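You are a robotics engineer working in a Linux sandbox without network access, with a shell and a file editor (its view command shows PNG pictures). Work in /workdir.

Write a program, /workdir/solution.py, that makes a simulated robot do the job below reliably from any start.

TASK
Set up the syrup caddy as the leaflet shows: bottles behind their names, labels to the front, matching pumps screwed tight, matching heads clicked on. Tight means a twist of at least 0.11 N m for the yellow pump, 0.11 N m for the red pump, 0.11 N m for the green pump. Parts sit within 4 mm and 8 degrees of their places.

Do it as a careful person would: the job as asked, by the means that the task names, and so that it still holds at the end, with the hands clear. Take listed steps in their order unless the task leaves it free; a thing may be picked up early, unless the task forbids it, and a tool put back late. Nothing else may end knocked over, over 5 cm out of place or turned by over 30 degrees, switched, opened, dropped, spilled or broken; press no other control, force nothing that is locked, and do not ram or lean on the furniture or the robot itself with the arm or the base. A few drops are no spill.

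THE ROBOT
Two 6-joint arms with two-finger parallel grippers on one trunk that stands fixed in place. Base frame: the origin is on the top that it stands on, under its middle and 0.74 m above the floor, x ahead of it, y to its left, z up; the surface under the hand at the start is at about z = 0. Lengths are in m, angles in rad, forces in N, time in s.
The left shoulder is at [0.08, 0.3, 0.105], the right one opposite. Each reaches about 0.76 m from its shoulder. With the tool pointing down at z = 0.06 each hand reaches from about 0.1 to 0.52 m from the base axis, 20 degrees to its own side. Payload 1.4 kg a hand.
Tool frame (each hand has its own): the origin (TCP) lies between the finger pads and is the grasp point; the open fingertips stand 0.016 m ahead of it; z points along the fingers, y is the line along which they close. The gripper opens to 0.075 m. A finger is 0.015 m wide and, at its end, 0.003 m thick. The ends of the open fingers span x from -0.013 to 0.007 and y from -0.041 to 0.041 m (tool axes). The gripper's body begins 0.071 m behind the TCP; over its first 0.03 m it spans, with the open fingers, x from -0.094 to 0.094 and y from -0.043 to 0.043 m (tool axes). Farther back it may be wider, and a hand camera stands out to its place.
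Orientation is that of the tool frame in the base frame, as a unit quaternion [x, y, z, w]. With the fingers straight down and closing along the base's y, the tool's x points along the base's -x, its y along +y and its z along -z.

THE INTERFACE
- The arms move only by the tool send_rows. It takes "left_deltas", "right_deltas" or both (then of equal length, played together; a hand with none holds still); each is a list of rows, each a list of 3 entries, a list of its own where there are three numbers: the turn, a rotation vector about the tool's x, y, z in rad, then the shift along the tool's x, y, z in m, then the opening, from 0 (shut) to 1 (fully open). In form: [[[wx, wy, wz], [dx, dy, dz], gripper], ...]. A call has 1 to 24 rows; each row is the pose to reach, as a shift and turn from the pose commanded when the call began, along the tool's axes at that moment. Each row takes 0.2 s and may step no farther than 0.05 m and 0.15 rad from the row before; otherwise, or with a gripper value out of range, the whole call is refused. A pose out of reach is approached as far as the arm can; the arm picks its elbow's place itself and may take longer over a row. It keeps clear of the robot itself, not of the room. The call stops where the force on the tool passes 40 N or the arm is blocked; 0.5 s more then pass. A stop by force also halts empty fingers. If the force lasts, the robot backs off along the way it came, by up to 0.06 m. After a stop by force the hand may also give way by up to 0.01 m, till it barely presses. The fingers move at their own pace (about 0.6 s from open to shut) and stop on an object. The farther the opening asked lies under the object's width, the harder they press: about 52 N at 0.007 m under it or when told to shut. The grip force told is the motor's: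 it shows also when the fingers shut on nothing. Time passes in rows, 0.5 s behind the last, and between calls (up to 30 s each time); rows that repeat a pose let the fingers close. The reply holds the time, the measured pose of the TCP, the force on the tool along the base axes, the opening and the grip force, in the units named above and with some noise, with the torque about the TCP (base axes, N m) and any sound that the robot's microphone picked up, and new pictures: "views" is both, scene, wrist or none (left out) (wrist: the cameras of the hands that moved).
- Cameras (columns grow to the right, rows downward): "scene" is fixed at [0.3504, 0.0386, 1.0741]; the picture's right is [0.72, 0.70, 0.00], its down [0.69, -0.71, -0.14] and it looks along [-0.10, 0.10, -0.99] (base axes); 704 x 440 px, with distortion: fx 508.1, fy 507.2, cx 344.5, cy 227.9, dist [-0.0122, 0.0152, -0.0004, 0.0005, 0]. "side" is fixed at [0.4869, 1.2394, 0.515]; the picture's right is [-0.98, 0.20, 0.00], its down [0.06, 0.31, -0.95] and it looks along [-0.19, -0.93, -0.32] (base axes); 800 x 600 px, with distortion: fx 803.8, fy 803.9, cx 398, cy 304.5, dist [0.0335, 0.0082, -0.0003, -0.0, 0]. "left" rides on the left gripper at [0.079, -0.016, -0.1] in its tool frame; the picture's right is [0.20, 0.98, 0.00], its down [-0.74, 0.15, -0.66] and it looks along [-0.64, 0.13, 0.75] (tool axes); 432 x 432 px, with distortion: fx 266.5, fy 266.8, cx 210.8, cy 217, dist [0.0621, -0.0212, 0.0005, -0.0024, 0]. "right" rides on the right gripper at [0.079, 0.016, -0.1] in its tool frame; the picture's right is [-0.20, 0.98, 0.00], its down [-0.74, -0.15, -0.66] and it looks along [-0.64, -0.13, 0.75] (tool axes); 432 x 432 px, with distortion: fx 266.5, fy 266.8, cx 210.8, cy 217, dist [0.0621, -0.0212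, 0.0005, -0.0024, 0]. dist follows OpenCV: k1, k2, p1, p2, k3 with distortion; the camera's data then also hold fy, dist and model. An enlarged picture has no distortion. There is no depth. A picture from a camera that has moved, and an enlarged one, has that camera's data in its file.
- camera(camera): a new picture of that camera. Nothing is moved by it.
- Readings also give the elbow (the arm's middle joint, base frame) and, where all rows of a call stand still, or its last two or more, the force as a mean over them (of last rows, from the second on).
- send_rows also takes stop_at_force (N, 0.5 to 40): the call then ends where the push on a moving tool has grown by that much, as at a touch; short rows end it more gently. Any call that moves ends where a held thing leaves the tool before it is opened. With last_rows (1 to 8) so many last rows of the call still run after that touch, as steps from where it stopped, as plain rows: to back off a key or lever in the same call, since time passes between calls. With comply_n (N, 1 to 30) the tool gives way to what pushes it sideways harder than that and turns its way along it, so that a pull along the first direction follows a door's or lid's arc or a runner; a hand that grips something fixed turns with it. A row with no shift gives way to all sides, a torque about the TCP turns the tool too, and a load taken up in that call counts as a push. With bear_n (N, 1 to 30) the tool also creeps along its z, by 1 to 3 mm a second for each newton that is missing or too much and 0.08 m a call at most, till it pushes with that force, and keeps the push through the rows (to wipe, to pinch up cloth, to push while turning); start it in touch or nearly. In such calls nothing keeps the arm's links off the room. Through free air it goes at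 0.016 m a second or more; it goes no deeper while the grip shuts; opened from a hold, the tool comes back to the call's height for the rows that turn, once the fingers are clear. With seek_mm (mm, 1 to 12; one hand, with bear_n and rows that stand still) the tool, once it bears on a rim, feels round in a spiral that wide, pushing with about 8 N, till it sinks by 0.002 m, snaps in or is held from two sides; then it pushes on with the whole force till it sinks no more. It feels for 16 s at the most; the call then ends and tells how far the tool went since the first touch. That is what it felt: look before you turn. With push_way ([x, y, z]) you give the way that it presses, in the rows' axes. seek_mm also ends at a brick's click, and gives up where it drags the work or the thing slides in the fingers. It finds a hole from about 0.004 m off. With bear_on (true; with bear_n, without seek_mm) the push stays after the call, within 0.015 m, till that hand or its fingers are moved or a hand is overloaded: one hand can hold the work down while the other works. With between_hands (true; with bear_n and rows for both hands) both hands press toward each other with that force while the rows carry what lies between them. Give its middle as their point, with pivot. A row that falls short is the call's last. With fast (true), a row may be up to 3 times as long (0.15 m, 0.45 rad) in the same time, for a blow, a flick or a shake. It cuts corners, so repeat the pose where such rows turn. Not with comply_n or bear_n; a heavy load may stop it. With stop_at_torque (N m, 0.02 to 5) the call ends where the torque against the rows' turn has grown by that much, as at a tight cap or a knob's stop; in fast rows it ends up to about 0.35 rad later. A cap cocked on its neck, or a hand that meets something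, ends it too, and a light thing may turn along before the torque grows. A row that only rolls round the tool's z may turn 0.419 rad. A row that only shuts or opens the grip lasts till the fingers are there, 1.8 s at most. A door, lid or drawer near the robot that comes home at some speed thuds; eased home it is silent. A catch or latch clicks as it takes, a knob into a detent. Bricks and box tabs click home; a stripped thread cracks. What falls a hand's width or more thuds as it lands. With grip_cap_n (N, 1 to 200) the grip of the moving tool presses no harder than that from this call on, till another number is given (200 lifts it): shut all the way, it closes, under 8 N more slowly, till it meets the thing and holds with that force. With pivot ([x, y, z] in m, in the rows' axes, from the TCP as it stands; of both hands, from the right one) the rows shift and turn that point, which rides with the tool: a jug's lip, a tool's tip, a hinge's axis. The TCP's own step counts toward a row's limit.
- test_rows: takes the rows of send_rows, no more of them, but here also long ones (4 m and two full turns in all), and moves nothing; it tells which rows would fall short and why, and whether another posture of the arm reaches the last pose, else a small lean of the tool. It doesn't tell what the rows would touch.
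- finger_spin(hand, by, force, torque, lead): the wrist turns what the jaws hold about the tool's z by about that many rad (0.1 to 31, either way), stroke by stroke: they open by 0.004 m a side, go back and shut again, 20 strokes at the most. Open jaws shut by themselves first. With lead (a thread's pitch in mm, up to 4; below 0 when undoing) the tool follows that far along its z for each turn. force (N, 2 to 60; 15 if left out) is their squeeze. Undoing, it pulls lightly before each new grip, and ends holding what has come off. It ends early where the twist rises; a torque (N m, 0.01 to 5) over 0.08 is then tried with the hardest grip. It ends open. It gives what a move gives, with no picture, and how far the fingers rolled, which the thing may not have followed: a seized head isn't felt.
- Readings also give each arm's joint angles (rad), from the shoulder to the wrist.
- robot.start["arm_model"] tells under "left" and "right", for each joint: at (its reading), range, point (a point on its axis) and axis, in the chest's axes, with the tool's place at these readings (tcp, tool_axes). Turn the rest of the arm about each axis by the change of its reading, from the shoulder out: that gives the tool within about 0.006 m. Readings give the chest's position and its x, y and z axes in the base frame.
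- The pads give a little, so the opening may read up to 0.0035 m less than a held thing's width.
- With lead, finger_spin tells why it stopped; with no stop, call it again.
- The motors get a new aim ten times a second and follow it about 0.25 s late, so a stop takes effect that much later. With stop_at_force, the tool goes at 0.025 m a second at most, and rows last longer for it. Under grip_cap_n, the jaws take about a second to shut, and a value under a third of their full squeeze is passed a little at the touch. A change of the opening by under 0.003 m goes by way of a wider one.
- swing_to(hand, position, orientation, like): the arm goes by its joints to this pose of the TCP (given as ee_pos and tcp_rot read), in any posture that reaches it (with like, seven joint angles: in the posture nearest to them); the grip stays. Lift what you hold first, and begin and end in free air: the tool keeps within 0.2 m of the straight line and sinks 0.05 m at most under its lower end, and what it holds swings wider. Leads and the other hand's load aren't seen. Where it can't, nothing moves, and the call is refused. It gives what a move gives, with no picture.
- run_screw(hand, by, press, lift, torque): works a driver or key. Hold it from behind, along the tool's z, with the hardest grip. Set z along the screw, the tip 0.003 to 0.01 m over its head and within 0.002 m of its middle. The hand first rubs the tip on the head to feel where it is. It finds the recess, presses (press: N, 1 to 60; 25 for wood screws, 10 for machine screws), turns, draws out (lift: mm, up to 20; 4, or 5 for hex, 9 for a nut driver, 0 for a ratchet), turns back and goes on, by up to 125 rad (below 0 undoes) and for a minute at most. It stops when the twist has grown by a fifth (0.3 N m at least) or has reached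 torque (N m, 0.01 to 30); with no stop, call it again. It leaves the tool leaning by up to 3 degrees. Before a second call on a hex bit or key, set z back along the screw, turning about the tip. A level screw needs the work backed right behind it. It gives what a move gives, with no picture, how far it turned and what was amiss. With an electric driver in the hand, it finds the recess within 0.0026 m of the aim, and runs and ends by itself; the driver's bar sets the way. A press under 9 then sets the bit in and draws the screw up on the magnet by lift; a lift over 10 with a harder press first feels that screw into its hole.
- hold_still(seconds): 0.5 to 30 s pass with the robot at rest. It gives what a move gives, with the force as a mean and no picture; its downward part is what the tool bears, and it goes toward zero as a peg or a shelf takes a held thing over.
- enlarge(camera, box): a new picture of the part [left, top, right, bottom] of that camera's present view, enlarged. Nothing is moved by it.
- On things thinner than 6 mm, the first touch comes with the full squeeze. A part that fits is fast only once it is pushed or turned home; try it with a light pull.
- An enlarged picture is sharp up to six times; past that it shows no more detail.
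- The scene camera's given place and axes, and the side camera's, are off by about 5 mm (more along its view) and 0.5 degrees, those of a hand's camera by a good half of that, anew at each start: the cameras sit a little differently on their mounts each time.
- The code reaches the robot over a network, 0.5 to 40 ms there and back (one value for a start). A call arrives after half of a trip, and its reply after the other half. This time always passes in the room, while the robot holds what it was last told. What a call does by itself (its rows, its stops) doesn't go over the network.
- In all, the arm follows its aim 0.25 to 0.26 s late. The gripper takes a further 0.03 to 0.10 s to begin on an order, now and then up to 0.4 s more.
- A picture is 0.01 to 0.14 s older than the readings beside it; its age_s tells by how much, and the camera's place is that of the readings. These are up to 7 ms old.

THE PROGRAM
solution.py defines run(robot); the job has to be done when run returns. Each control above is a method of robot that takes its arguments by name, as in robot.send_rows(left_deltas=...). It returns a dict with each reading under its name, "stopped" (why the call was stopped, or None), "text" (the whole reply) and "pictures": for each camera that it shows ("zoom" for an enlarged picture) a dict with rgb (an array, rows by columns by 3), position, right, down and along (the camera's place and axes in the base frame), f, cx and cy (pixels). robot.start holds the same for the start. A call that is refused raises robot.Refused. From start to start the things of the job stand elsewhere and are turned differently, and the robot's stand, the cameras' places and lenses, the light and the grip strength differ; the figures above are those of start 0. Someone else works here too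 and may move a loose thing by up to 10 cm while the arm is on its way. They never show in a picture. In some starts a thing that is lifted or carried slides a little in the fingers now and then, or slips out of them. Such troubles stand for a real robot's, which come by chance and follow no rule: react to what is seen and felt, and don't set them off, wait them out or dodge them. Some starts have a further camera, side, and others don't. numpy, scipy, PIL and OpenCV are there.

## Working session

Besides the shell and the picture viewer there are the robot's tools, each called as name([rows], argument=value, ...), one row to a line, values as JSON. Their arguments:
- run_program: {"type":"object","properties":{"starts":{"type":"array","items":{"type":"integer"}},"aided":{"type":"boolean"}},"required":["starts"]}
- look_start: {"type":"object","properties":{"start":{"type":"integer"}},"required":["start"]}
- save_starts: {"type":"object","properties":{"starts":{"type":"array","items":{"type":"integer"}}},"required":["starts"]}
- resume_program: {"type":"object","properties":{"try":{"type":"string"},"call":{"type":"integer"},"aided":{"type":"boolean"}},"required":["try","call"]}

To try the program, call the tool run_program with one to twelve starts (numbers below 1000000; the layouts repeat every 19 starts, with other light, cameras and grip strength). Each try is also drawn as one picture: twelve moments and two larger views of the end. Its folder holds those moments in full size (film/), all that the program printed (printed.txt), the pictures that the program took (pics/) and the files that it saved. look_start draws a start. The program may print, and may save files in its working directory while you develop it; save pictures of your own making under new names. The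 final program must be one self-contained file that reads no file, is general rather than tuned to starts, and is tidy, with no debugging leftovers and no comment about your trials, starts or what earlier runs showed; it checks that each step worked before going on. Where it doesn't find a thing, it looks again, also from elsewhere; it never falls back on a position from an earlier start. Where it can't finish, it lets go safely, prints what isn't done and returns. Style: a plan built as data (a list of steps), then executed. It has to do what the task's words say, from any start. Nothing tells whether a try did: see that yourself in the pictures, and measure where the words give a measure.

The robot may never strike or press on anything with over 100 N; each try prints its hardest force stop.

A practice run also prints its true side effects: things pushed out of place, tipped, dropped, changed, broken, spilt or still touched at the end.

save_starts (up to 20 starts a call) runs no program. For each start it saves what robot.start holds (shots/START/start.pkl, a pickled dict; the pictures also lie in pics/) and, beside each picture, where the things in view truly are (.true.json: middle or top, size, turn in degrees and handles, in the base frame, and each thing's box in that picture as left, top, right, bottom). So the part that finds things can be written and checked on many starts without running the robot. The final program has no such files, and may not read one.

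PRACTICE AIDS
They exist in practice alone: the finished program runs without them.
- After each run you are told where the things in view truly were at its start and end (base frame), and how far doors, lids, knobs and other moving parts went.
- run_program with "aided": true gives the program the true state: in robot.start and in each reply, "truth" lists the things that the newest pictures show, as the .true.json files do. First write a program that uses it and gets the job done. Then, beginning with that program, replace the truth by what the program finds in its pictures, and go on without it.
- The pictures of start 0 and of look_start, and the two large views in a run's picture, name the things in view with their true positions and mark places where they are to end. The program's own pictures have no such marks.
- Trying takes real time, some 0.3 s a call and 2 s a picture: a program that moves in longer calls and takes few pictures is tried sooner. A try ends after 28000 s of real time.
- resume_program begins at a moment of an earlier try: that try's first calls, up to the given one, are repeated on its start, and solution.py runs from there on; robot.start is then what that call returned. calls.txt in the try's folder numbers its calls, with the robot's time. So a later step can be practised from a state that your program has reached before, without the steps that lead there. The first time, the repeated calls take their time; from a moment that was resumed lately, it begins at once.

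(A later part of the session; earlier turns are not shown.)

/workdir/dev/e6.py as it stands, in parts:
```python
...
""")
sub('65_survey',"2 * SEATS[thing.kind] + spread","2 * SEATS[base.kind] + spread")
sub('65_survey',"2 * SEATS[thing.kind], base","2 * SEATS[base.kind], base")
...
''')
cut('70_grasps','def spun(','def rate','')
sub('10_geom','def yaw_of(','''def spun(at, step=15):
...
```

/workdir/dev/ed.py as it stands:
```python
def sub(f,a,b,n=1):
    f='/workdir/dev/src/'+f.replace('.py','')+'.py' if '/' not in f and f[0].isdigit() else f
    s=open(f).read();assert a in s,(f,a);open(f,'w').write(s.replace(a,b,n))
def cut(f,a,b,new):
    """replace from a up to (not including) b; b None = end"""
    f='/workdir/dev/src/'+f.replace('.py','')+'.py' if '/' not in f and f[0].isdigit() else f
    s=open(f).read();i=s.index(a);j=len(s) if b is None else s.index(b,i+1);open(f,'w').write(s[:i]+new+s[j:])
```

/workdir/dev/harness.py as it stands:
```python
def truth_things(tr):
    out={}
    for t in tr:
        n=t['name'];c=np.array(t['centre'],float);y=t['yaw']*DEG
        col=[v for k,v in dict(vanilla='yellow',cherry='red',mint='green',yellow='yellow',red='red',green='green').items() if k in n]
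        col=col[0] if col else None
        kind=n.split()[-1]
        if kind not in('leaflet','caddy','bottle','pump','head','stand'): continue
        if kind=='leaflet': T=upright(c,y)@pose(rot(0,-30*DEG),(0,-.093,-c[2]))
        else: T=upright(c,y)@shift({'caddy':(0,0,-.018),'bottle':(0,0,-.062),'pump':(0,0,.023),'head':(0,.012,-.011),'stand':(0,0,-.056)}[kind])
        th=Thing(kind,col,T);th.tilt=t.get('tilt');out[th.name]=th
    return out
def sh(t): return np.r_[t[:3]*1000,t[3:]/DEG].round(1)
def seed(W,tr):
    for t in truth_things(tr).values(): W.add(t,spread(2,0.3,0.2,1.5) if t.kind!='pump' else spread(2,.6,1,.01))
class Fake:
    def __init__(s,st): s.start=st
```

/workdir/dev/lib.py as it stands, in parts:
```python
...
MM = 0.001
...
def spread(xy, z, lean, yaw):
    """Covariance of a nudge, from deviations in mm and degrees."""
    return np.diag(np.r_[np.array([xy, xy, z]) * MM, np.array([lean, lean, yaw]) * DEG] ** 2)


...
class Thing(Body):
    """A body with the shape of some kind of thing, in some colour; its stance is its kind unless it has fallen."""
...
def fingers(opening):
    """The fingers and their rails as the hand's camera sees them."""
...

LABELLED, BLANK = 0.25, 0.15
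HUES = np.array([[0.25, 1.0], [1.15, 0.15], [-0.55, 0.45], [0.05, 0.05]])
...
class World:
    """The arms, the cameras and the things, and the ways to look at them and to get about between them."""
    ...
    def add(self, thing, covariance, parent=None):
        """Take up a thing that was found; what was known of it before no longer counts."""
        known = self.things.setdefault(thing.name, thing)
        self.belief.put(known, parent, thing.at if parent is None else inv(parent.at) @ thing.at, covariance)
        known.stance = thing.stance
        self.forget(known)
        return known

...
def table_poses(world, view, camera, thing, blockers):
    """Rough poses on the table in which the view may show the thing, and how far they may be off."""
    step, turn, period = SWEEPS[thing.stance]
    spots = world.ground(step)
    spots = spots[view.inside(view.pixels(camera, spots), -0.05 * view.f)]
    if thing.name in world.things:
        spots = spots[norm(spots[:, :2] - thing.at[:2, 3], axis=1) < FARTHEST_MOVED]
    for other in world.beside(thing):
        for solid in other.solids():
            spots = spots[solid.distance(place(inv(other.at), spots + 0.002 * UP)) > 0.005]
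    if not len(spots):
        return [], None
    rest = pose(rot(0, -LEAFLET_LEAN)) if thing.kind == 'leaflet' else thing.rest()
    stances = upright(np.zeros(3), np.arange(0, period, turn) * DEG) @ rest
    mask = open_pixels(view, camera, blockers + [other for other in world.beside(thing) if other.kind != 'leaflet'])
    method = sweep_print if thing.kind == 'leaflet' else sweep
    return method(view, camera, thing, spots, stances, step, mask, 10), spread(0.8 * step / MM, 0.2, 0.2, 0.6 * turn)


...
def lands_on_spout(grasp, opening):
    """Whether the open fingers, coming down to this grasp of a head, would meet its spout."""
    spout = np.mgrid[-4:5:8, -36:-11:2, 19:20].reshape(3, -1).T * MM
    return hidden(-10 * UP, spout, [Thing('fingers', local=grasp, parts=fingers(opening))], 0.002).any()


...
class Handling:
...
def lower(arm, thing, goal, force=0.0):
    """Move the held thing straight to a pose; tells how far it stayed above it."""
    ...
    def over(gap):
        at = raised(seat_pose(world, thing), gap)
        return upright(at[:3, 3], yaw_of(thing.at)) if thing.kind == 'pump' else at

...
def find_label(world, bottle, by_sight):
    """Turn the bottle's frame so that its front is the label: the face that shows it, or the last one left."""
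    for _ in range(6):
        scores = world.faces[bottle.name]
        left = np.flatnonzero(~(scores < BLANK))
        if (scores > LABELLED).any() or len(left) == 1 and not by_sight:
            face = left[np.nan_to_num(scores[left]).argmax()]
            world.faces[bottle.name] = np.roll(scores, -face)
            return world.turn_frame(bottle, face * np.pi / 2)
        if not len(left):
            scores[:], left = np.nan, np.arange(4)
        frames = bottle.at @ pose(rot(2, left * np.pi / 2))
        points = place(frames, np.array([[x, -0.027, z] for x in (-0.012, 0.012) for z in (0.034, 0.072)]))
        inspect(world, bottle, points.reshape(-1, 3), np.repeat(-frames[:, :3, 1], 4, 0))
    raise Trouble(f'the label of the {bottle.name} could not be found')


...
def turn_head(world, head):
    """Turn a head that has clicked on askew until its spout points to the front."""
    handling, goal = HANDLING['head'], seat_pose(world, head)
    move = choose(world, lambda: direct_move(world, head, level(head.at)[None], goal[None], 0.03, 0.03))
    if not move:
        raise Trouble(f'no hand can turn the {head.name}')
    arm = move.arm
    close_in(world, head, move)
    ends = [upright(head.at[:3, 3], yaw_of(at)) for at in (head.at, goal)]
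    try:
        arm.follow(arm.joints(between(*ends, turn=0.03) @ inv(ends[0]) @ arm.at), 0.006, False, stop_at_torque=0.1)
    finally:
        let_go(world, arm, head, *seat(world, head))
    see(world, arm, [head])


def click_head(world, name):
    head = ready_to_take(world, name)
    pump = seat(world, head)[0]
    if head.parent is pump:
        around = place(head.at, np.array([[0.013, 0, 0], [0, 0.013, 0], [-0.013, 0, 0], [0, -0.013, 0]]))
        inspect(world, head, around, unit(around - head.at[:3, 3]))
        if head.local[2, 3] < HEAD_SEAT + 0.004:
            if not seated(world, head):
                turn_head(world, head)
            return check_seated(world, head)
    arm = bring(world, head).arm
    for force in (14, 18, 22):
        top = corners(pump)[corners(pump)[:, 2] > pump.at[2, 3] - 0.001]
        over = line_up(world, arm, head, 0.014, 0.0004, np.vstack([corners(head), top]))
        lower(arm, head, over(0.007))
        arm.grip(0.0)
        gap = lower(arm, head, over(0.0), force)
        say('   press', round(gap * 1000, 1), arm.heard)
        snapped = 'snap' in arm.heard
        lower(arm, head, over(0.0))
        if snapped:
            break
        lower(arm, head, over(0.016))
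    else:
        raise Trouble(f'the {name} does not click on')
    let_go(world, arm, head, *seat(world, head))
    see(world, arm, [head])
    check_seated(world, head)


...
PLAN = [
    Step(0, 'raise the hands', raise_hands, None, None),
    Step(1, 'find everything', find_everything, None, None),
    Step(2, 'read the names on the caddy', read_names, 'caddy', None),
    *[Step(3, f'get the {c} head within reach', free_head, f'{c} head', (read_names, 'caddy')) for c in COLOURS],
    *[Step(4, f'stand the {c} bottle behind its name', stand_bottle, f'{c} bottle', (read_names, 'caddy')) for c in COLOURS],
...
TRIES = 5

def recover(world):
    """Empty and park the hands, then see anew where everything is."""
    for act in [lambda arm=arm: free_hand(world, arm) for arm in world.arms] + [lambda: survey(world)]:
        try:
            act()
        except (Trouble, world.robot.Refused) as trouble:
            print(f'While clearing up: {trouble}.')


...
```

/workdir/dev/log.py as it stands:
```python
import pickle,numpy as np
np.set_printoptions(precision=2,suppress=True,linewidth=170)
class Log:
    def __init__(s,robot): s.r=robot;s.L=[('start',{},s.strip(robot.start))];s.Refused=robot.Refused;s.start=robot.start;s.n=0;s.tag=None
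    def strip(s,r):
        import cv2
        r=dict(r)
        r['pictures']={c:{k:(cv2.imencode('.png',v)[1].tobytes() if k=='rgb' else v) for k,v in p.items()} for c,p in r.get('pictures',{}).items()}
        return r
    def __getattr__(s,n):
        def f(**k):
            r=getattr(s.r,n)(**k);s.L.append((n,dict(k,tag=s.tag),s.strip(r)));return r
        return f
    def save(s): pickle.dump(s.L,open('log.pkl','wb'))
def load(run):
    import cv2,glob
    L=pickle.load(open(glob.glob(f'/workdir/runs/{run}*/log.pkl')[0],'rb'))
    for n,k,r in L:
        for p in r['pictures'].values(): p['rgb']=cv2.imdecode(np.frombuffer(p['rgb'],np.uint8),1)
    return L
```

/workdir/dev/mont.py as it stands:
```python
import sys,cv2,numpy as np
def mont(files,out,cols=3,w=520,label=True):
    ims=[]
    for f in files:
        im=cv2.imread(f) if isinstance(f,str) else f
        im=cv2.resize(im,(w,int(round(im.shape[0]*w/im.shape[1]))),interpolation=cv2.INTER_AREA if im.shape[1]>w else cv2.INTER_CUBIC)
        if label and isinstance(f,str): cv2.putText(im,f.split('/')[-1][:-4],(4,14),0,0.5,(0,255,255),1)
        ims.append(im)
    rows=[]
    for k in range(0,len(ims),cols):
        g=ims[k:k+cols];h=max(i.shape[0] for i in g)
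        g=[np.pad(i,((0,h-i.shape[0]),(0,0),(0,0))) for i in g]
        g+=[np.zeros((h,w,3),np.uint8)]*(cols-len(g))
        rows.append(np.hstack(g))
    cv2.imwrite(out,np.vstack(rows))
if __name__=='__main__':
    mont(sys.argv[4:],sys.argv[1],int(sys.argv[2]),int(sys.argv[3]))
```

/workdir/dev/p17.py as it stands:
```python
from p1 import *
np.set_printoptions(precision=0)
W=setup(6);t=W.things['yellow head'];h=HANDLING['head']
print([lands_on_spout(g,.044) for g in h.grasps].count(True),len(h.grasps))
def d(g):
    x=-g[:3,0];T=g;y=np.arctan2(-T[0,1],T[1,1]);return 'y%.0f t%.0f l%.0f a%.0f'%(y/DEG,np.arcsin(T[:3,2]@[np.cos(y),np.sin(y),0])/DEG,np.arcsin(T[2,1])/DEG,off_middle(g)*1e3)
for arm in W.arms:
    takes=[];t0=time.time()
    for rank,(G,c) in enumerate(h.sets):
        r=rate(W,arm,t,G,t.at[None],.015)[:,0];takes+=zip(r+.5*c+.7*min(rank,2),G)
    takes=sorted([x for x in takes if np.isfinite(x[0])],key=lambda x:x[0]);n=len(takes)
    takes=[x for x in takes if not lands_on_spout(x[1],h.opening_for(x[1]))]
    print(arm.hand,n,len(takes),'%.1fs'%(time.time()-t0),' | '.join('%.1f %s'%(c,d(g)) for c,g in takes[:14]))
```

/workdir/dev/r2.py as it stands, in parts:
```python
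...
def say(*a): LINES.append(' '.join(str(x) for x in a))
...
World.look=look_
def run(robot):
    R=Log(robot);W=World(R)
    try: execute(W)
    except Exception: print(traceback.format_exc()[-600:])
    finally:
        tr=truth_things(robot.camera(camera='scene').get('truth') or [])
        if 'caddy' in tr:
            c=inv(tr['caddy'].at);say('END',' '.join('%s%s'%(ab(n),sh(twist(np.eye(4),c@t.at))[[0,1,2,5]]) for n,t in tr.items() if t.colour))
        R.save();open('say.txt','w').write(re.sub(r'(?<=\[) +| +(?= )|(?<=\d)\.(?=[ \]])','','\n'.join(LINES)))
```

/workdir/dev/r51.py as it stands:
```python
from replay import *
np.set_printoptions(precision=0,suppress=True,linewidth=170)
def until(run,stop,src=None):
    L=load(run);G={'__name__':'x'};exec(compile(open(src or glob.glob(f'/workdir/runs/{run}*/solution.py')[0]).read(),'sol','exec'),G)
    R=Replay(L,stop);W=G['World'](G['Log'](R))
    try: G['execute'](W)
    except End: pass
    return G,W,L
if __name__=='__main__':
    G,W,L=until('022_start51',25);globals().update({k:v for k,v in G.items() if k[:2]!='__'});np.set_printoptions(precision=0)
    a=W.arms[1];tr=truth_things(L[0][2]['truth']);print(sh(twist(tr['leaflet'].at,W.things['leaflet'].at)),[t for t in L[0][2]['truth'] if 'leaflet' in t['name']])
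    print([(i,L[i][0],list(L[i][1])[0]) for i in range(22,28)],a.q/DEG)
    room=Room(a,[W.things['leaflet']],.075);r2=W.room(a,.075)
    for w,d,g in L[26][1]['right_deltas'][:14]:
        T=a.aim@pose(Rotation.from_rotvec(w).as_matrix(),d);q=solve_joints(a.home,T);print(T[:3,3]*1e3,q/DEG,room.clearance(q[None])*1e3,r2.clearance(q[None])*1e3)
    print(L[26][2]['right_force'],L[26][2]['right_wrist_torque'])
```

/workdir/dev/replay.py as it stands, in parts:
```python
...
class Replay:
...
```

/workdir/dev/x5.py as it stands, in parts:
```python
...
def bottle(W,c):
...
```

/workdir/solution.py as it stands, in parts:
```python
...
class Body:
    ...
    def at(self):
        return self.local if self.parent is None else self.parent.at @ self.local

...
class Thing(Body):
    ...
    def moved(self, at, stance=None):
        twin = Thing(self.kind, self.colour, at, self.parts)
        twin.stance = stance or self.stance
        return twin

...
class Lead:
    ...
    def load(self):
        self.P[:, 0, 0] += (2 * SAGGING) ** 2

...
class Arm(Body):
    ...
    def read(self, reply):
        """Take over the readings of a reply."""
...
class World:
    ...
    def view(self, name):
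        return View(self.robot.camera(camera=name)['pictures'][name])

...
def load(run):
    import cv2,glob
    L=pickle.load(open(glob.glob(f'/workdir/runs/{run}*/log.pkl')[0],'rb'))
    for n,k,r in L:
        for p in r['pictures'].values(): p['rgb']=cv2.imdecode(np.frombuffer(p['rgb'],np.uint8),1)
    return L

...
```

```bash
cd /workdir; cat dev/sl.py; grep -h "Could not" runs/0{19,2[2-5]}_*/printed.txt | sed 's/ [0-9]*$//' | sed -E 's/(yellow|red|green)/C/g' | sort | uniq -c | sort -rn | head -30; grep -il "slip" runs/*/*.txt | head -20; ls runs/029_start39
```

```text
import pickle,glob,sys,numpy as np,re
np.set_printoptions(precision=0,suppress=True)
for f in sorted(glob.glob('/workdir/runs/%s*/log.pkl'%sys.argv[1])):
    try: L=pickle.load(open(f,'rb'))
    except Exception as e: continue
    last={};grips=0
    for i,(n,k,r) in enumerate(L):
        for h in('left','right'):
            if h+'_opening' not in r: continue
            o=r[h+'_opening'];p=np.array(r[h+'_ee_pos'])
            if h+'_deltas' in k and n=='send_rows':
                g=k[h+'_deltas'][-1][2]*.075
                if h in last:
                    o0,g0,p0=last[h]
                    if g<o-.002 and not g0<o0-.002: pg=p
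                    if g==g0 and g0<o0-.002 and(o0-o>.003 or r['stopped'] and 'force' not in r['stopped'] and 'torque' not in r['stopped']):
                        print(f.split('/')[3],i,h,round(o0*1e3),'->',round(o*1e3),'from grip',(p-pg)*1e3,'t',round(r['t']),(r['stopped'] or '')[:70],[l for l in r['text'].split('\n') if l.startswith('heard')])
                last[h]=o,g,p
     17 Could not get the C head within reach: no hand can take the C head.
     17 Could not click the C head on: no hand can take the C head to its place.
      8 Could not put the C pump into its bottle: the C bottle is not where it was thought to be.
      6 Could not click the C head on: the C head is not where it was thought to be.
      5 Could not click the C head on: the left arm fell short of a pose.
      3 Could not stand the C bottle behind its name: the C bottle is not where it was thought to be.
      3 Could not look the caddy over: the C bottle has not been found.
      3 Could not get the C head within reach: the C head has not been found.
      3 Could not click the C head on: the C head has not been found.
      2 Could not stand the C bottle behind its name: the C bottle has not been found.
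      2 Could not screw the C pump tight: the right arm fell short of a pose.
      2 Could not put the C pump into its bottle: the C pump has not been found.
      2 Could not look the caddy over: the C pump has not been found.
      1 Could not stand the C bottle behind its name: the left arm was stopped: stopped in row 9 (left hand): the held thing left the tool; the commanded pose is now the measuC one.
      1 Could not stand the C bottle behind its name: the left arm was stopped: stopped in row 12 (left hand): the held thing left the tool; the commanded pose is now the measuC one.
      1 Could not stand the C bottle behind its name: the C bottle does not sit right.
      1 Could not stand the C bottle behind its name: no hand gets a view of the C bottle.
      1 Could not read the names on the caddy: no hand gets a view of the caddy.
      1 Could not put the C pump into its bottle: the left arm does not reach that far.
      1 Could not look the caddy over: the left arm fell short of a pose.
      1 Could not get the C head within reach: the right arm was stopped: stopped in row 11 (right hand): the force on the tool passed its limit at 40 N (the readings are from after the stop); the commanded pose is now the measuC one.
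      1 Could not get the C head within reach: the right arm fell short of a pose.
      1 Could not get the C head within reach: the left arm was stopped: stopped in row 10 (left hand): the held thing left the tool; the commanded pose is now the measuC one.
      1 Could not get the C head within reach: the hand does not get down to the C head.
      1 Could not get the C head within reach: the fingers missed the C head.
      1 Could not get the C head within reach: the C head is not where it was thought to be.
      1 Could not find everything: the right arm fell short of a pose.
      1 Could not find everything: the C head has not been found.
      1 Could not click the C head on: the left arm was stopped: stopped in row 18 (left hand): the held thing left the tool; the commanded pose is now the measuC one.
      1 Could not click the C head on: it found no way there; nothing moved.
calls.txt
film
film.png
log.pkl
pics
printed.txt
say.txt
solution.py
```

```bash
cd /workdir; python3 dev/sl.py 02 2>&1 | cut -c1-190 | head -40; grep -h "held thing left" runs/0*/printed.txt | cut -c1-60 | sed -E 's/(yellow|red|green)/C/g' | sort | uniq -c
```

```text
022_start55 139 left 50 -> 0 from grip [-48.  22.  61.] t 174 stopped in row 12 (left hand): the held thing left the tool; the comma []
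024_start54 99 left 23 -> 15 from grip [80. 17. 49.] t 98 stopped in row 10 (left hand): the held thing left the tool; the comma []
025_start69 38 left 50 -> 41 from grip [-54. -34.  65.] t 68 stopped in row 9 (left hand): the held thing left the tool; the comman []
029_start101 748 left 50 -> 41 from grip [ 26. 153.  72.] t 546 stopped in row 24 (left hand): the held thing left the tool; the comma []
029_start39 143 right 24 -> 15 from grip [100. 109. 136.] t 268 stopped in row 11 (right hand): the held thing left the tool; the comm []
029_start39 320 left 50 -> 41 from grip [  45. -101.   78.] t 548 stopped in row 9 (left hand): the held thing left the tool; the comman []
      1 Could not click the C head on: the left arm was stopped:
      1 Could not get the C head within reach: the left arm was
      2 Could not screw the C pump tight: the left arm was stop
      1 Could not stand the C bottle behind its name: the left 
      2 Could not stand the C bottle behind its name: the left a
      1 Could not stand the C bottle behind its name: the left arm
```

```bash
cd /workdir; grep -n "search.*pump.*lying" runs/02[89]_*/say.txt | cut -c1-150; cat dev/replay.py | head -30
```

```text
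runs/028_start38/say.txt:38: search red pump lying p 0.77 [141 183 17];
runs/028_start82/say.txt:50: search red pump lying p 0.78 [500 204 16];
runs/028_start82/say.txt:326: search red pump lying p 0.71 [204 266 17];
runs/029_start101/say.txt:56: search green pump lying p 0.78 [176 -193 16];
runs/029_start101/say.txt:256: search green pump lying p 0.82 [173 -198 17];
runs/029_start39/say.txt:56: search green pump lying p 0.85 [256 -306 17];
runs/029_start39/say.txt:252: search green pump lying p 0.71 [255 -307 17];
runs/029_start45/say.txt:62: search green pump lying p 0.47 [9 -311 17];
runs/029_start45/say.txt:75: search green pump lying p 0.49 [167 223 17];
runs/029_start45/say.txt:109: search green pump lying p 0.56 [181 215 17];
runs/029_start45/say.txt:162: search green pump lying p 0.69 [173 215 17];
runs/029_start45/say.txt:349: search green pump lying p 0.87 [172 218 17];
"""replay RUN look-numbers...: runs the run's own solution.py against its log and draws the looks"""
import sys,pickle,glob,cv2,numpy as np,os
from log import load
from mont import mont
class End(BaseException): pass
class Replay:
    class Refused(Exception): pass
    def __init__(s,L,stop): s.L,s.i,s.start,s.stop=L,0,L[0][2],stop
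    def __getattr__(s,n):
        def f(**k):
            s.i+=1
            if s.i>min(s.stop,len(s.L)-1): raise End
            if s.L[s.i][0]!=n: print('DIVERGED at',s.i,n,s.L[s.i][0]);raise End
            return s.L[s.i][2]
        return f
def draw(G,fit,view,k=2):
    im=cv2.resize(view.rgb[:,:,::-1],None,fx=k,fy=k,interpolation=cv2.INTER_CUBIC)
    im=(255*(im/255.)**0.7).astype(np.uint8)
    for fit,b in [(f,b) for f in fit for b in f.batches]:
        if b['view'] is not view: continue
        u=view.pixels(fit.camera,b['points']);ok=(b['like']>0.35)&(abs(b['miss'])<3*b['noise'])
        for p,o in zip(u,ok): cv2.circle(im,tuple(((p+.5)*k-.5).round().astype(int)),2,(255,255,0) if o else (255,0,255),-1)
    return im
def replay(run,wanted,hook=None,src=None,stop=None):
    L=load(run);G={'__name__':'x'};exec(compile(open(src or glob.glob(f'/workdir/runs/{run}*/solution.py')[0]).read(),'sol','exec'),G)
    G['Log'].save=lambda s:None;R=Replay(L,stop or max(wanted)+1);ims=[];fits=[]
    F=G['Fit'];init=F.__init__
    def init2(s,views,*a,**k): init(s,views,*a,**k);s.views=views;fits.append(s)
    F.__init__=init2;obs=G['World'].look
    def obs2(W,arm,*a,**k):
```

```bash
cd /workdir/dev; cat > r56.py <<'E'
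from replay import *
np.set_printoptions(precision=0,suppress=True,linewidth=170)
run=sys.argv[1];L=load(run);G={'__name__':'x'};exec(compile(open(glob.glob(f'/workdir/runs/{run}*/solution.py')[0]).read(),'sol','exec'),G)
R=Replay(L,int(sys.argv[2]));G['Log'].save=lambda s:None
old=G['sightings'];sw=G['sweep']
def new(world,view,camera,thing,blockers):
    res=list(old(world,view,camera,thing,blockers))
    if thing.stance=='lying pump':
        out=[max(res,key=lambda e:e[0],default=None)]
        for parts in ([0],[0,1],[0,1,3]):
            def sw2(view,camera,thing,*a):
                t=thing.moved(thing.at);t.parts=[thing.parts[k] for k in parts];return sw(view,camera,t,*a)
            G['sweep']=sw2;out.append(max(old(world,view,camera,thing,blockers),key=lambda e:e[0],default=None));G['sweep']=sw
        print(R.i,view.size,*['%.2f %s;'%(e[0],e[1].at[:2,3]*1e3) if e else '-' for e in out],flush=True)
    return res
G['sightings']=new
try: G['run'](R)
except End: pass
E
(timeout 550 python3 r56.py 029_start45 330 > /tmp/a45 2>&1 &) ; timeout 550 python3 r56.py 029_start39 200 2>&1 | tail -12; cat /tmp/a45 | tail -20
```

```text
103 [2112 1320] - 0.75 [ 255.91 -306.79]; 0.75 [ 255.91 -306.79]; 0.75 [ 255.91 -306.79];
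113 [2112 1320] - - - -
117 [432 432] - - - -
122 [432 432] - 0.85 [ 256.18 -307.32]; 0.85 [ 256.18 -307.32]; 0.85 [ 256.18 -307.32];
126 [432 432] 0.85 [ 256.23 -306.12]; 0.85 [ 256.23 -306.12]; 0.85 [ 256.23 -306.12]; 0.85 [ 256.23 -306.12];
92 [2112 1320] - 0.55 [171.65 209.01]; 0.55 [171.76 209.09]; 0.55 [171.76 209.09];
104 [2112 1320] - 0.58 [171.82 208.94]; 0.59 [171.46 209.07]; 0.59 [171.46 209.07];
117 [432 432] - 0.72 [179.53 209.41]; 0.70 [166.98 222.91]; 0.70 [166.98 222.91];
120 [432 432] - 0.74 [171.7  219.75]; 0.72 [169.11 223.47]; 0.72 [169.11 223.47];
125 [432 432] - - - -
128 [432 432] 0.47 [   8.71 -310.75]; - - -
132 [432 432] - - - -
135 [432 432] - 0.58 [169.91 219.32]; 0.57 [163.36 223.39]; 0.57 [163.36 223.39];
```

```bash
cd /workdir/dev; python3 - <<'E'
from ed import *
sub('70_grasps',"parts=fingers(opening))], 0.002).any()","parts=fingers(opening))], 0.0015).any()")
sub('65_survey','''    return method(view, camera, thing, spots, stances, step, mask, 10), spread(0.8 * step / MM, 0.2, 0.2, 0.6 * turn)''',
'''    bulk = Thing(thing.kind, thing.colour, parts=thing.parts[:2]) if thing.kind == 'pump' else thing
    return method(view, camera, bulk, spots, stances, step, mask, 10), spread(0.8 * step / MM, 0.2, 0.2, 0.6 * turn)''')
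sub('35_reading','LABELLED, BLANK = 0.25, 0.15','LABELLED = 0.25')
sub('80_job','''    for _ in range(6):
        scores = world.faces[bottle.name]
        left = np.flatnonzero(~(scores < BLANK))
''','''    for blank in np.array([0.25, 0.25, 0.3, 0.4, 0.6, 0.7, 0.8]) * LABELLED:
        scores = world.faces[bottle.name]
        left = np.flatnonzero(~(scores < blank))
''')
sub('80_job','''        gap = lower(arm, head, over(0.0), force)
        say('   press', round(gap * 1000, 1), arm.heard)
''','''        lower(arm, head, over(0.0), force)
        say('   press', round((head.at[2, 3] - over(0.0)[2, 3]) * 1000, 1), arm.heard)
''')
cut('90_plan','def recover',None,'''def attempt(words, act, *arguments):
    """Run an act; tells whether it worked, and prints why if it didn't."""
    try:
        act(*arguments)
    except Exception as trouble:
        print(f'Could not {words}: {trouble}.')
        return False
    return True


def recover(world):
    """Empty the hands, then see anew where everything is."""
    for arm in world.arms:
        attempt(f'free the {arm.hand} hand', free_hand, world, arm)
    attempt('look the table over', survey, world)


def execute(world, plan):
    """Run the steps, each again after a failure; gives those that are not done in the end."""
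    tries = Counter()
    while True:
        left = [step for step in plan if (step.act, step.name) not in world.done]
        ready = [step for step in left if tries[step] < TRIES and (step.after is None or step.after in world.done)]
        if not ready:
            return left
        step = min(ready, key=lambda step: (step.stage, tries[step]))
        tries[step] += 1
        if attempt(step.words, step.act, world, step.name):
            world.done.add((step.act, step.name))
        else:
            recover(world)


def run(robot):
    world = World(robot)
    left = [step.words for step in execute(world, PLAN) if step.act is not free_head]
    for arm in world.arms:
        attempt(f'park the {arm.hand} arm', world.park, arm)
    print('Not done: ' + '; '.join(left) + '.' if left else 'The caddy is set up.')
''')
s=open('r2.py').read()
s=s[:s.index('def run(robot)')]+'''def attempt(words,act,*a):
    n=lambda:len(WORLD[0].robot.L)
    say('STEP',words,n())
    try: act(*a)
    except Exception as e:
        print(f'Could not {words}: {e}.',n());say('TROUBLE',e)
        if not isinstance(e,(Trouble,WORLD[0].robot.Refused)): print(traceback.format_exc()[-500:])
        return False
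    return True
WORLD=[];_init=World.__init__;_run=run
def init_(s,r): WORLD.append(s);_init(s,r)
World.__init__=init_
def run(robot):
    R=Log(robot)
    try: _run(R)
    except Exception: print(traceback.format_exc()[-600:])
'''+s[s.index('    finally:'):]
open('r2.py','w').write(s)
open('build.py','w').write('''import glob,sys,re
def source(upto='99'):
    return ''.join(open(f).read() for f in sorted(glob.glob('/workdir/dev/src/*.py')) if f.split('/')[-1][:2]<=upto)
if __name__=='__main__':
    s=source()
    open('/workdir/dev/lib.py','w').write(s)
    if sys.argv[1:]==['final']: s=re.sub(r'(?m)^ *say\\(.*\\n','',s)
    else:
        for f in sys.argv[1:]: s+='\\n'+open('/workdir/dev/'+f).read()
    open('/workdir/solution.py','w').write(s)
''')
sub('r51.py',"G['execute'](W)","G['execute'](W,*([G['PLAN']] if 'attempt' in G else []))")
E
grep -n "BLANK" src/*.py; python3 build.py final; python3 -m pyflakes ../solution.py 2>&1 | head; grep -n "say\|robot\.L" ../solution.py; awk 'length>130' ../solution.py | wc -l; python3 build.py log.py harness.py r2.py; python3 -c "import ast;ast.parse(open('/workdir/solution.py').read())"; python3 p17.py | cut -c1-300
```

```text
python3.13: No module named pyflakes
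12
0 100
left 34 17 6.5s 3.2 y147 t-11 l5 a13 | 3.3 y147 t-14 l5 a13 | 3.4 y147 t-8 l5 a13 | 3.4 y147 t-17 l5 a13 | 3.5 y148 t-17 l0 a13 | 3.5 y143 t-14 l5 a13 | 3.9 y59 t-32 l-4 a0 | 3.9 y54 t-29 l-4 a0 | 4.0 y58 t-29 l-4 a0 | 4.0 y54 t-26 l-4 a0 | 4.0 y58 t-26 l-4 a0 | 4.1 y58 t-23 l-5 a0 | 4.1 y55 t-32 l-
right 608 604 2.1s 2.1 y-72 t40 l0 a-0 | 2.4 y-90 t40 l0 a0 | 2.5 y-64 t37 l0 a0 | 2.6 y-60 t37 l0 a0 | 2.6 y-64 t40 l0 a0 | 2.6 y-68 t34 l0 a0 | 2.6 y-68 t37 l0 a-0 | 2.6 y-64 t34 l0 a0 | 2.6 y-72 t34 l0 a-0 | 2.6 y-64 t43 l0 a0 | 2.7 y-60 t34 l0 a-0 | 2.7 y-68 t40 l0 a0 | 2.7 y-56 t34 l0 a0 | 2.7 
```

run_program(starts=[120,139,118,124,125,128,132,115,114,116,117,119], aided=true)

```text
start 120: the program ran to its end; ended at 997 s after 638 calls; force stops 0; side effects: none; picture: runs/030_start120/film.png
truly, at the start (base frame, m): small vanilla bottle middle [0.378, 0.469, 0.062], turned 34.0 degrees; small cherry bottle middle [0.445, 0.194, 0.062], turned -154.0 degrees; small mint bottle middle [0.473, 0.304, 0.062], turned 44.0 degrees; yellow pump middle [0.278, 0.043, 0.089], turned -153.0 degrees; yellow pump head middle [0.132, 0.237, 0.011], turned -172.0 degrees; red pump middle [0.388, 0.099, 0.089], turned -153.0 degrees; red pump head middle [0.117, 0.089, 0.011], turned -122.0 degrees; green pump middle [0.333, 0.071, 0.089], turned -153.0 degrees; green pump head middle [0.189, -0.04, 0.011], turned -147.0 degrees; syrup caddy middle [0.279, 0.251, 0.018], turned -135.0 degrees; pump stand middle [0.333, 0.071, 0.056], turned -153.0 degrees; syrup leaflet middle [0.495, -0.065, 0.133], turned -139.0 degrees
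truly, at the end (base frame, m): small vanilla bottle middle [0.344, 0.314, 0.071], turned -135.0 degrees; small cherry bottle middle [0.279, 0.251, 0.071], turned -137.0 degrees; small mint bottle middle [0.216, 0.188, 0.071], turned -136.0 degrees; yellow pump middle [0.344, 0.314, 0.096], turned -104.0 degrees; yellow pump head middle [0.335, 0.323, 0.165], turned -135.0 degrees; red pump middle [0.279, 0.251, 0.096], turned -135.0 degrees; red pump head middle [0.271, 0.259, 0.165], turned -135.0 degrees; green pump middle [0.216, 0.188, 0.096], turned -136.0 degrees; green pump head middle [0.207, 0.197, 0.165], turned -135.0 degrees
The caddy is set up.

start 139: the program ran to its end; ended at 1266 s after 846 calls; force stops 0; side effects: none; picture: runs/030_start139/film.png
truly, at the start (base frame, m): small vanilla bottle middle [0.378, 0.469, 0.062], turned 34.0 degrees; small cherry bottle middle [0.445, 0.194, 0.062], turned -154.0 degrees; small mint bottle middle [0.473, 0.304, 0.062], turned 44.0 degrees; yellow pump middle [0.278, 0.043, 0.089], turned -153.0 degrees; yellow pump head middle [0.132, 0.237, 0.011], turned -172.0 degrees; red pump middle [0.388, 0.099, 0.089], turned -153.0 degrees; red pump head middle [0.117, 0.089, 0.011], turned -122.0 degrees; green pump middle [0.333, 0.071, 0.089], turned -153.0 degrees; green pump head middle [0.189, -0.04, 0.011], turned -147.0 degrees; syrup caddy middle [0.279, 0.251, 0.018], turned -135.0 degrees; pump stand middle [0.333, 0.071, 0.056], turned -153.0 degrees; syrup leaflet middle [0.495, -0.065, 0.133], turned -139.0 degrees
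truly, at the end (base frame, m): small vanilla bottle middle [0.343, 0.314, 0.071], turned -136.0 degrees; small cherry bottle middle [0.279, 0.251, 0.071], turned -136.0 degrees; small mint bottle middle [0.216, 0.187, 0.071], turned -134.0 degrees; yellow pump middle [0.343, 0.314, 0.096], turned -108.0 degrees; yellow pump head middle [0.335, 0.322, 0.165], turned -136.0 degrees; red pump middle [0.279, 0.251, 0.096], turned -137.0 degrees; red pump head middle [0.271, 0.259, 0.165], turned -135.0 degrees; green pump middle [0.216, 0.187, 0.096], turned -150.0 degrees; green pump head middle [0.207, 0.195, 0.165], turned -135.0 degrees; syrup leaflet middle [0.495, -0.065, 0.133], turned -139.0 degrees; pump stand middle [0.333, 0.071, 0.056], turned -153.0 degrees
Could not click the green head on: the left arm was stopped: stopped in row 10 (left hand): the held thing left the tool; the commanded pose is now the measured one. 593
Could not get the green head within reach: the green head is not where it was thought to be. 722
The caddy is set up.

start 118: the program ran to its end; ended at 866 s after 530 calls; force stops 0; side effects: none; picture: runs/030_start118/film.png
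truly, at the start (base frame, m): small vanilla bottle middle [0.4, 0.428, 0.062], turned -152.0 degrees; small cherry bottle middle [0.438, 0.173, 0.062], turned 5.0 degrees; small mint bottle middle [0.506, 0.288, 0.062], turned -85.0 degrees; yellow pump middle [0.263, -0.029, 0.089], turned -157.0 degrees; yellow pump head middle [0.105, 0.152, 0.011], turned -131.0 degrees; red pump middle [0.377, 0.018, 0.089], turned -157.0 degrees; red pump head middle [0.07, 0.105, 0.011], turned -86.0 degrees; green pump middle [0.32, -0.006, 0.089], turned -157.0 degrees; green pump head middle [0.099, -0.052, 0.011], turned -101.0 degrees; syrup caddy middle [0.315, 0.216, 0.018], turned -135.0 degrees; pump stand middle [0.32, -0.006, 0.056], turned -157.0 degrees; syrup leaflet middle [0.616, -0.031, 0.133], turned -138.0 degrees
truly, at the end (base frame, m): small vanilla bottle middle [0.378, 0.279, 0.071], turned -137.0 degrees; small cherry bottle middle [0.315, 0.216, 0.071], turned -137.0 degrees; small mint bottle middle [0.251, 0.152, 0.071], turned -137.0 degrees; yellow pump middle [0.378, 0.279, 0.096], turned -120.0 degrees; yellow pump head middle [0.37, 0.288, 0.165], turned -136.0 degrees; red pump middle [0.315, 0.216, 0.096], turned -137.0 degrees; red pump head middle [0.307, 0.224, 0.165], turned -136.0 degrees; green pump middle [0.251, 0.152, 0.096], turned -137.0 degrees; green pump head middle [0.243, 0.161, 0.165], turned -136.0 degrees; pump stand middle [0.32, -0.006, 0.056], turned -157.0 degrees
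The caddy is set up.

start 124: the program ran to its end; ended at 993 s after 657 calls; force stops 0; side effects: none; picture: runs/030_start124/film.png
truly, at the start (base frame, m): small vanilla bottle middle [0.454, 0.32, 0.062], turned -128.0 degrees; small cherry bottle middle [0.452, 0.089, 0.062], turned -18.0 degrees; small mint bottle middle [0.541, 0.256, 0.062], turned -138.0 degrees; yellow pump middle [0.258, -0.069, 0.089], turned -166.0 degrees; yellow pump head middle [0.094, 0.058, 0.011], turned -147.0 degrees; red pump middle [0.378, -0.04, 0.089], turned -166.0 degrees; red pump head middle [0.13, 0.109, 0.011], turned -141.0 degrees; green pump middle [0.318, -0.054, 0.089], turned -166.0 degrees; green pump head middle [0.172, -0.133, 0.011], turned -118.0 degrees; syrup caddy middle [0.315, 0.145, 0.018], turned -135.0 degrees; pump stand middle [0.318, -0.054, 0.056], turned -166.0 degrees; syrup leaflet middle [0.538, -0.144, 0.133], turned -139.0 degrees
truly, at the end (base frame, m): small vanilla bottle middle [0.378, 0.209, 0.071], turned -137.0 degrees; small cherry bottle middle [0.315, 0.145, 0.071], turned -137.0 degrees; small mint bottle middle [0.251, 0.081, 0.071], turned -137.0 degrees; yellow pump middle [0.378, 0.209, 0.096], turned -121.0 degrees; yellow pump head middle [0.37, 0.217, 0.165], turned -136.0 degrees; red pump middle [0.315, 0.145, 0.096], turned -151.0 degrees; red pump head middle [0.306, 0.153, 0.165], turned -135.0 degrees; green pump middle [0.251, 0.081, 0.096], turned -168.0 degrees; green pump head middle [0.242, 0.09, 0.165], turned -136.0 degrees; spacer sleeve middle [-0.262, -0.587, 0.055], turned -135.0 degrees
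The caddy is set up.

start 125: the program ran to its end; ended at 965 s after 583 calls; force stops 0; side effects: none; picture: runs/030_start125/film.png
truly, at the start (base frame, m): small vanilla bottle middle [0.435, 0.341, 0.062], turned 114.0 degrees; small cherry bottle middle [0.46, 0.127, 0.062], turned 12.0 degrees; small mint bottle middle [0.558, 0.165, 0.062], turned -98.0 degrees; yellow pump middle [0.306, -0.13, 0.089], turned -115.0 degrees; yellow pump head middle [0.126, 0.092, 0.011], turned -142.0 degrees; red pump middle [0.358, -0.018, 0.089], turned -115.0 degrees; red pump head middle [0.159, -0.04, 0.011], turned -143.0 degrees; green pump middle [0.332, -0.074, 0.089], turned -115.0 degrees; green pump head middle [0.156, -0.114, 0.011], turned -146.0 degrees; syrup caddy middle [0.315, 0.145, 0.018], turned -135.0 degrees; pump stand middle [0.332, -0.074, 0.056], turned -115.0 degrees; syrup leaflet middle [0.578, -0.107, 0.133], turned -131.0 degrees
truly, at the end (base frame, m): small vanilla bottle middle [0.378, 0.209, 0.071], turned -138.0 degrees; small cherry bottle middle [0.315, 0.145, 0.071], turned -138.0 degrees; small mint bottle middle [0.251, 0.082, 0.071], turned -136.0 degrees; yellow pump middle [0.378, 0.209, 0.096], turned -93.0 degrees; yellow pump head middle [0.37, 0.217, 0.165], turned -135.0 degrees; red pump middle [0.315, 0.145, 0.096], turned -110.0 degrees; red pump head middle [0.306, 0.153, 0.165], turned -135.0 degrees; green pump middle [0.251, 0.082, 0.096], turned -107.0 degrees; green pump head middle [0.242, 0.091, 0.165], turned -135.0 degrees; pump stand middle [0.332, -0.074, 0.056], turned -115.0 degrees; syrup leaflet middle [0.578, -0.107, 0.133], turned -131.0 degrees
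Could not click the red head on: the red head is not where it was thought to be. 482
The caddy is set up.

start 128: the program ran to its end; ended at 912 s after 562 calls; force stops 0; side effects: none; picture: runs/030_start128/film.png
truly, at the start (base frame, m): small vanilla bottle middle [0.387, 0.355, 0.062], turned -57.0 degrees; small cherry bottle middle [0.483, 0.088, 0.062], turned -23.0 degrees; small mint bottle middle [0.503, 0.195, 0.062], turned -78.0 degrees; yellow pump middle [0.352, -0.101, 0.089], turned -128.0 degrees; yellow pump head middle [0.222, 0.19, 0.011], turned 109.0 degrees; red pump middle [0.428, -0.003, 0.089], turned -128.0 degrees; red pump head middle [0.215, -0.013, 0.011], turned -93.0 degrees; green pump middle [0.39, -0.052, 0.089], turned -128.0 degrees; green pump head middle [0.111, -0.045, 0.011], turned -130.0 degrees; syrup caddy middle [0.35, 0.18, 0.018], turned -135.0 degrees; pump stand middle [0.39, -0.052, 0.056], turned -128.0 degrees; syrup leaflet middle [0.606, -0.086, 0.133], turned -134.0 degrees
truly, at the end (base frame, m): small vanilla bottle middle [0.414, 0.244, 0.071], turned -137.0 degrees; small cherry bottle middle [0.35, 0.18, 0.071], turned -137.0 degrees; small mint bottle middle [0.286, 0.116, 0.071], turned -137.0 degrees; yellow pump middle [0.414, 0.244, 0.096], turned -94.0 degrees; yellow pump head middle [0.405, 0.252, 0.165], turned -135.0 degrees; red pump middle [0.35, 0.18, 0.096], turned -122.0 degrees; red pump head middle [0.342, 0.189, 0.165], turned -135.0 degrees; green pump middle [0.286, 0.116, 0.096], turned -138.0 degrees; green pump head middle [0.278, 0.125, 0.165], turned -135.0 degrees; pump stand middle [0.39, -0.052, 0.056], turned -128.0 degrees
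The caddy is set up.

start 132: the program ran to its end; ended at 985 s after 590 calls; force stops 0; side effects: none; picture: runs/030_start132/film.png
truly, at the start (base frame, m): small vanilla bottle middle [0.48, 0.379, 0.062], turned 86.0 degrees; small cherry bottle middle [0.403, 0.157, 0.062], turned -118.0 degrees; small mint bottle middle [0.569, 0.209, 0.062], turned 179.0 degrees; yellow pump middle [0.259, -0.042, 0.089], turned -142.0 degrees; yellow pump head middle [0.182, 0.1, 0.011], turned -157.0 degrees; red pump middle [0.356, 0.035, 0.089], turned -142.0 degrees; red pump head middle [0.05, 0.106, 0.011], turned -125.0 degrees; green pump middle [0.307, -0.004, 0.089], turned -142.0 degrees; green pump head middle [0.134, -0.047, 0.011], turned -123.0 degrees; syrup caddy middle [0.315, 0.216, 0.018], turned -135.0 degrees; pump stand middle [0.307, -0.004, 0.056], turned -142.0 degrees; syrup leaflet middle [0.535, -0.057, 0.133], turned -133.0 degrees
truly, at the end (base frame, m): small vanilla bottle middle [0.378, 0.279, 0.071], turned -137.0 degrees; small cherry bottle middle [0.315, 0.216, 0.071], turned -136.0 degrees; small mint bottle middle [0.251, 0.152, 0.071], turned -137.0 degrees; yellow pump middle [0.378, 0.279, 0.096], turned -92.0 degrees; yellow pump head middle [0.37, 0.288, 0.165], turned -135.0 degrees; red pump middle [0.315, 0.216, 0.096], turned -122.0 degrees; red pump head middle [0.307, 0.224, 0.165], turned -135.0 degrees; green pump middle [0.251, 0.152, 0.096], turned -122.0 degrees; green pump head middle [0.242, 0.161, 0.165], turned -135.0 degrees
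The caddy is set up.

start 115: the program ran to its end; ended at 954 s after 569 calls; force stops 0; side effects: none; picture: runs/030_start115/film.png
truly, at the start (base frame, m): small vanilla bottle middle [0.118, -0.078, 0.062], turned -7.0 degrees; small cherry bottle middle [0.279, -0.014, 0.062], turned 17.0 degrees; small mint bottle middle [0.129, 0.062, 0.062], turned 86.0 degrees; yellow pump middle [0.583, -0.22, 0.089], turned -28.0 degrees; yellow pump head middle [0.41, -0.309, 0.011], turned -41.0 degrees; red pump middle [0.474, -0.161, 0.089], turned -28.0 degrees; red pump head middle [0.34, -0.372, 0.011], turned -14.0 degrees; green pump middle [0.528, -0.19, 0.089], turned -28.0 degrees; green pump head middle [0.44, -0.454, 0.011], turned -2.0 degrees; pump stand middle [0.528, -0.19, 0.056], turned -28.0 degrees; syrup caddy middle [0.279, -0.18, 0.018], turned -45.0 degrees; syrup leaflet middle [0.562, 0.076, 0.133], turned -45.0 degrees
truly, at the end (base frame, m): small vanilla bottle middle [0.215, -0.117, 0.071], turned -46.0 degrees; small cherry bottle middle [0.279, -0.18, 0.071], turned -47.0 degrees; small mint bottle middle [0.343, -0.244, 0.071], turned -47.0 degrees; yellow pump middle [0.215, -0.117, 0.096], turned 14.0 degrees; yellow pump head middle [0.206, -0.125, 0.165], turned -45.0 degrees; red pump middle [0.279, -0.18, 0.096], turned -17.0 degrees; red pump head middle [0.271, -0.188, 0.165], turned -47.0 degrees; green pump middle [0.343, -0.244, 0.096], turned -32.0 degrees; green pump head middle [0.334, -0.252, 0.165], turned -45.0 degrees; syrup leaflet middle [0.562, 0.076, 0.133], turned -45.0 degrees
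Could not screw the green pump tight: the right arm fell short of a pose. 429
The caddy is set up.

start 114: the program ran to its end; ended at 919 s after 620 calls; force stops 0; side effects: none; picture: runs/030_start114/film.png
truly, at the start (base frame, m): small vanilla bottle middle [0.407, 0.279, 0.062], turned 78.0 degrees; small cherry bottle middle [0.424, 0.051, 0.062], turned -137.0 degrees; small mint bottle middle [0.497, 0.243, 0.062], turned -151.0 degrees; yellow pump middle [0.232, -0.161, 0.089], turned -130.0 degrees; yellow pump head middle [0.109, 0.015, 0.011], turned -149.0 degrees; red pump middle [0.312, -0.066, 0.089], turned -130.0 degrees; red pump head middle [0.156, -0.101, 0.011], turned -93.0 degrees; green pump middle [0.272, -0.113, 0.089], turned -130.0 degrees; green pump head middle [0.027, -0.116, 0.011], turned -126.0 degrees; syrup caddy middle [0.279, 0.11, 0.018], turned -135.0 degrees; pump stand middle [0.272, -0.113, 0.056], turned -130.0 degrees; syrup leaflet middle [0.524, -0.146, 0.133], turned -141.0 degrees
truly, at the end (base frame, m): small vanilla bottle middle [0.343, 0.173, 0.071], turned -138.0 degrees; small cherry bottle middle [0.28, 0.109, 0.071], turned -136.0 degrees; small mint bottle middle [0.216, 0.046, 0.071], turned -137.0 degrees; yellow pump middle [0.343, 0.173, 0.096], turned -94.0 degrees; yellow pump head middle [0.334, 0.182, 0.165], turned -135.0 degrees; red pump middle [0.28, 0.109, 0.096], turned -122.0 degrees; red pump head middle [0.271, 0.118, 0.165], turned -136.0 degrees; green pump middle [0.216, 0.046, 0.096], turned -122.0 degrees; green pump head middle [0.207, 0.054, 0.165], turned -135.0 degrees; syrup leaflet middle [0.524, -0.146, 0.133], turned -141.0 degrees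; pump stand middle [0.272, -0.113, 0.056], turned -130.0 degrees
The caddy is set up.

start 116: the program ran to its end; ended at 910 s after 618 calls; force stops 0; side effects: none; picture: runs/030_start116/film.png
truly, at the start (base frame, m): small vanilla bottle middle [0.379, 0.367, 0.062], turned -47.0 degrees; small cherry bottle middle [0.438, 0.103, 0.062], turned 100.0 degrees; small mint bottle middle [0.541, 0.237, 0.062], turned 51.0 degrees; yellow pump middle [0.294, -0.071, 0.089], turned -164.0 degrees; yellow pump head middle [0.121, 0.098, 0.011], turned -131.0 degrees; red pump middle [0.413, -0.036, 0.089], turned -164.0 degrees; red pump head middle [0.158, 0.008, 0.011], turned 80.0 degrees; green pump middle [0.354, -0.054, 0.089], turned -164.0 degrees; green pump head middle [0.108, -0.056, 0.011], turned -107.0 degrees; syrup caddy middle [0.315, 0.145, 0.018], turned -135.0 degrees; pump stand middle [0.354, -0.054, 0.056], turned -164.0 degrees; syrup leaflet middle [0.566, -0.127, 0.133], turned -136.0 degrees
truly, at the end (base frame, m): small vanilla bottle middle [0.378, 0.209, 0.071], turned -138.0 degrees; small cherry bottle middle [0.315, 0.145, 0.071], turned -137.0 degrees; small mint bottle middle [0.251, 0.081, 0.071], turned -137.0 degrees; yellow pump middle [0.378, 0.209, 0.096], turned -122.0 degrees; yellow pump head middle [0.37, 0.217, 0.165], turned -135.0 degrees; red pump middle [0.315, 0.145, 0.096], turned -150.0 degrees; red pump head middle [0.306, 0.153, 0.165], turned -135.0 degrees; green pump middle [0.251, 0.081, 0.096], turned -167.0 degrees; green pump head middle [0.243, 0.09, 0.165], turned -135.0 degrees
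The caddy is set up.

start 117: the program ran to its end; ended at 1005 s after 754 calls; force stops 0; side effects: none; picture: runs/030_start117/film.png
truly, at the start (base frame, m): small vanilla bottle middle [0.439, 0.37, 0.062], turned -128.0 degrees; small cherry bottle middle [0.464, 0.176, 0.062], turned -19.0 degrees; small mint bottle middle [0.535, 0.275, 0.062], turned -151.0 degrees; yellow pump middle [0.255, -0.03, 0.089], turned -143.0 degrees; yellow pump head middle [0.148, 0.216, 0.011], turned -152.0 degrees; red pump middle [0.354, 0.045, 0.089], turned -143.0 degrees; red pump head middle [0.103, 0.143, 0.011], turned -122.0 degrees; green pump middle [0.304, 0.007, 0.089], turned -143.0 degrees; green pump head middle [0.153, -0.048, 0.011], turned -131.0 degrees; syrup caddy middle [0.315, 0.216, 0.018], turned -135.0 degrees; pump stand middle [0.304, 0.007, 0.056], turned -143.0 degrees; syrup leaflet middle [0.562, -0.025, 0.133], turned -127.0 degrees
truly, at the end (base frame, m): small vanilla bottle middle [0.378, 0.279, 0.071], turned -137.0 degrees; small cherry bottle middle [0.315, 0.215, 0.071], turned -136.0 degrees; small mint bottle middle [0.251, 0.152, 0.071], turned -138.0 degrees; yellow pump middle [0.378, 0.279, 0.096], turned -93.0 degrees; yellow pump head middle [0.37, 0.288, 0.165], turned -135.0 degrees; red pump middle [0.315, 0.215, 0.096], turned -120.0 degrees; red pump head middle [0.307, 0.224, 0.165], turned -136.0 degrees; green pump middle [0.251, 0.152, 0.096], turned -138.0 degrees; green pump head middle [0.242, 0.16, 0.165], turned -135.0 degrees
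The caddy is set up.

start 119: the program ran to its end; ended at 1024 s after 687 calls; force stops 0; side effects: none; picture: runs/030_start119/film.png
truly, at the start (base frame, m): small vanilla bottle middle [0.331, 0.384, 0.062], turned -79.0 degrees; small cherry bottle middle [0.463, 0.158, 0.062], turned -158.0 degrees; small mint bottle middle [0.553, 0.309, 0.062], turned 52.0 degrees; yellow pump middle [0.278, 0.009, 0.089], turned -143.0 degrees; yellow pump head middle [0.136, 0.21, 0.011], turned -179.0 degrees; red pump middle [0.378, 0.083, 0.089], turned -143.0 degrees; red pump head middle [0.158, 0.046, 0.011], turned -152.0 degrees; green pump middle [0.328, 0.046, 0.089], turned -143.0 degrees; green pump head middle [0.13, 0.002, 0.011], turned -125.0 degrees; syrup caddy middle [0.315, 0.216, 0.018], turned -135.0 degrees; pump stand middle [0.328, 0.046, 0.056], turned -143.0 degrees; syrup leaflet middle [0.539, -0.088, 0.133], turned -136.0 degrees
truly, at the end (base frame, m): small vanilla bottle middle [0.378, 0.279, 0.071], turned -136.0 degrees; small cherry bottle middle [0.315, 0.216, 0.071], turned -138.0 degrees; small mint bottle middle [0.251, 0.152, 0.071], turned -138.0 degrees; yellow pump middle [0.378, 0.279, 0.096], turned -93.0 degrees; yellow pump head middle [0.369, 0.288, 0.165], turned -135.0 degrees; red pump middle [0.315, 0.216, 0.096], turned -122.0 degrees; red pump head middle [0.306, 0.224, 0.165], turned -135.0 degrees; green pump middle [0.251, 0.152, 0.096], turned -137.0 degrees; green pump head middle [0.243, 0.161, 0.165], turned -135.0 degrees
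The caddy is set up.
```

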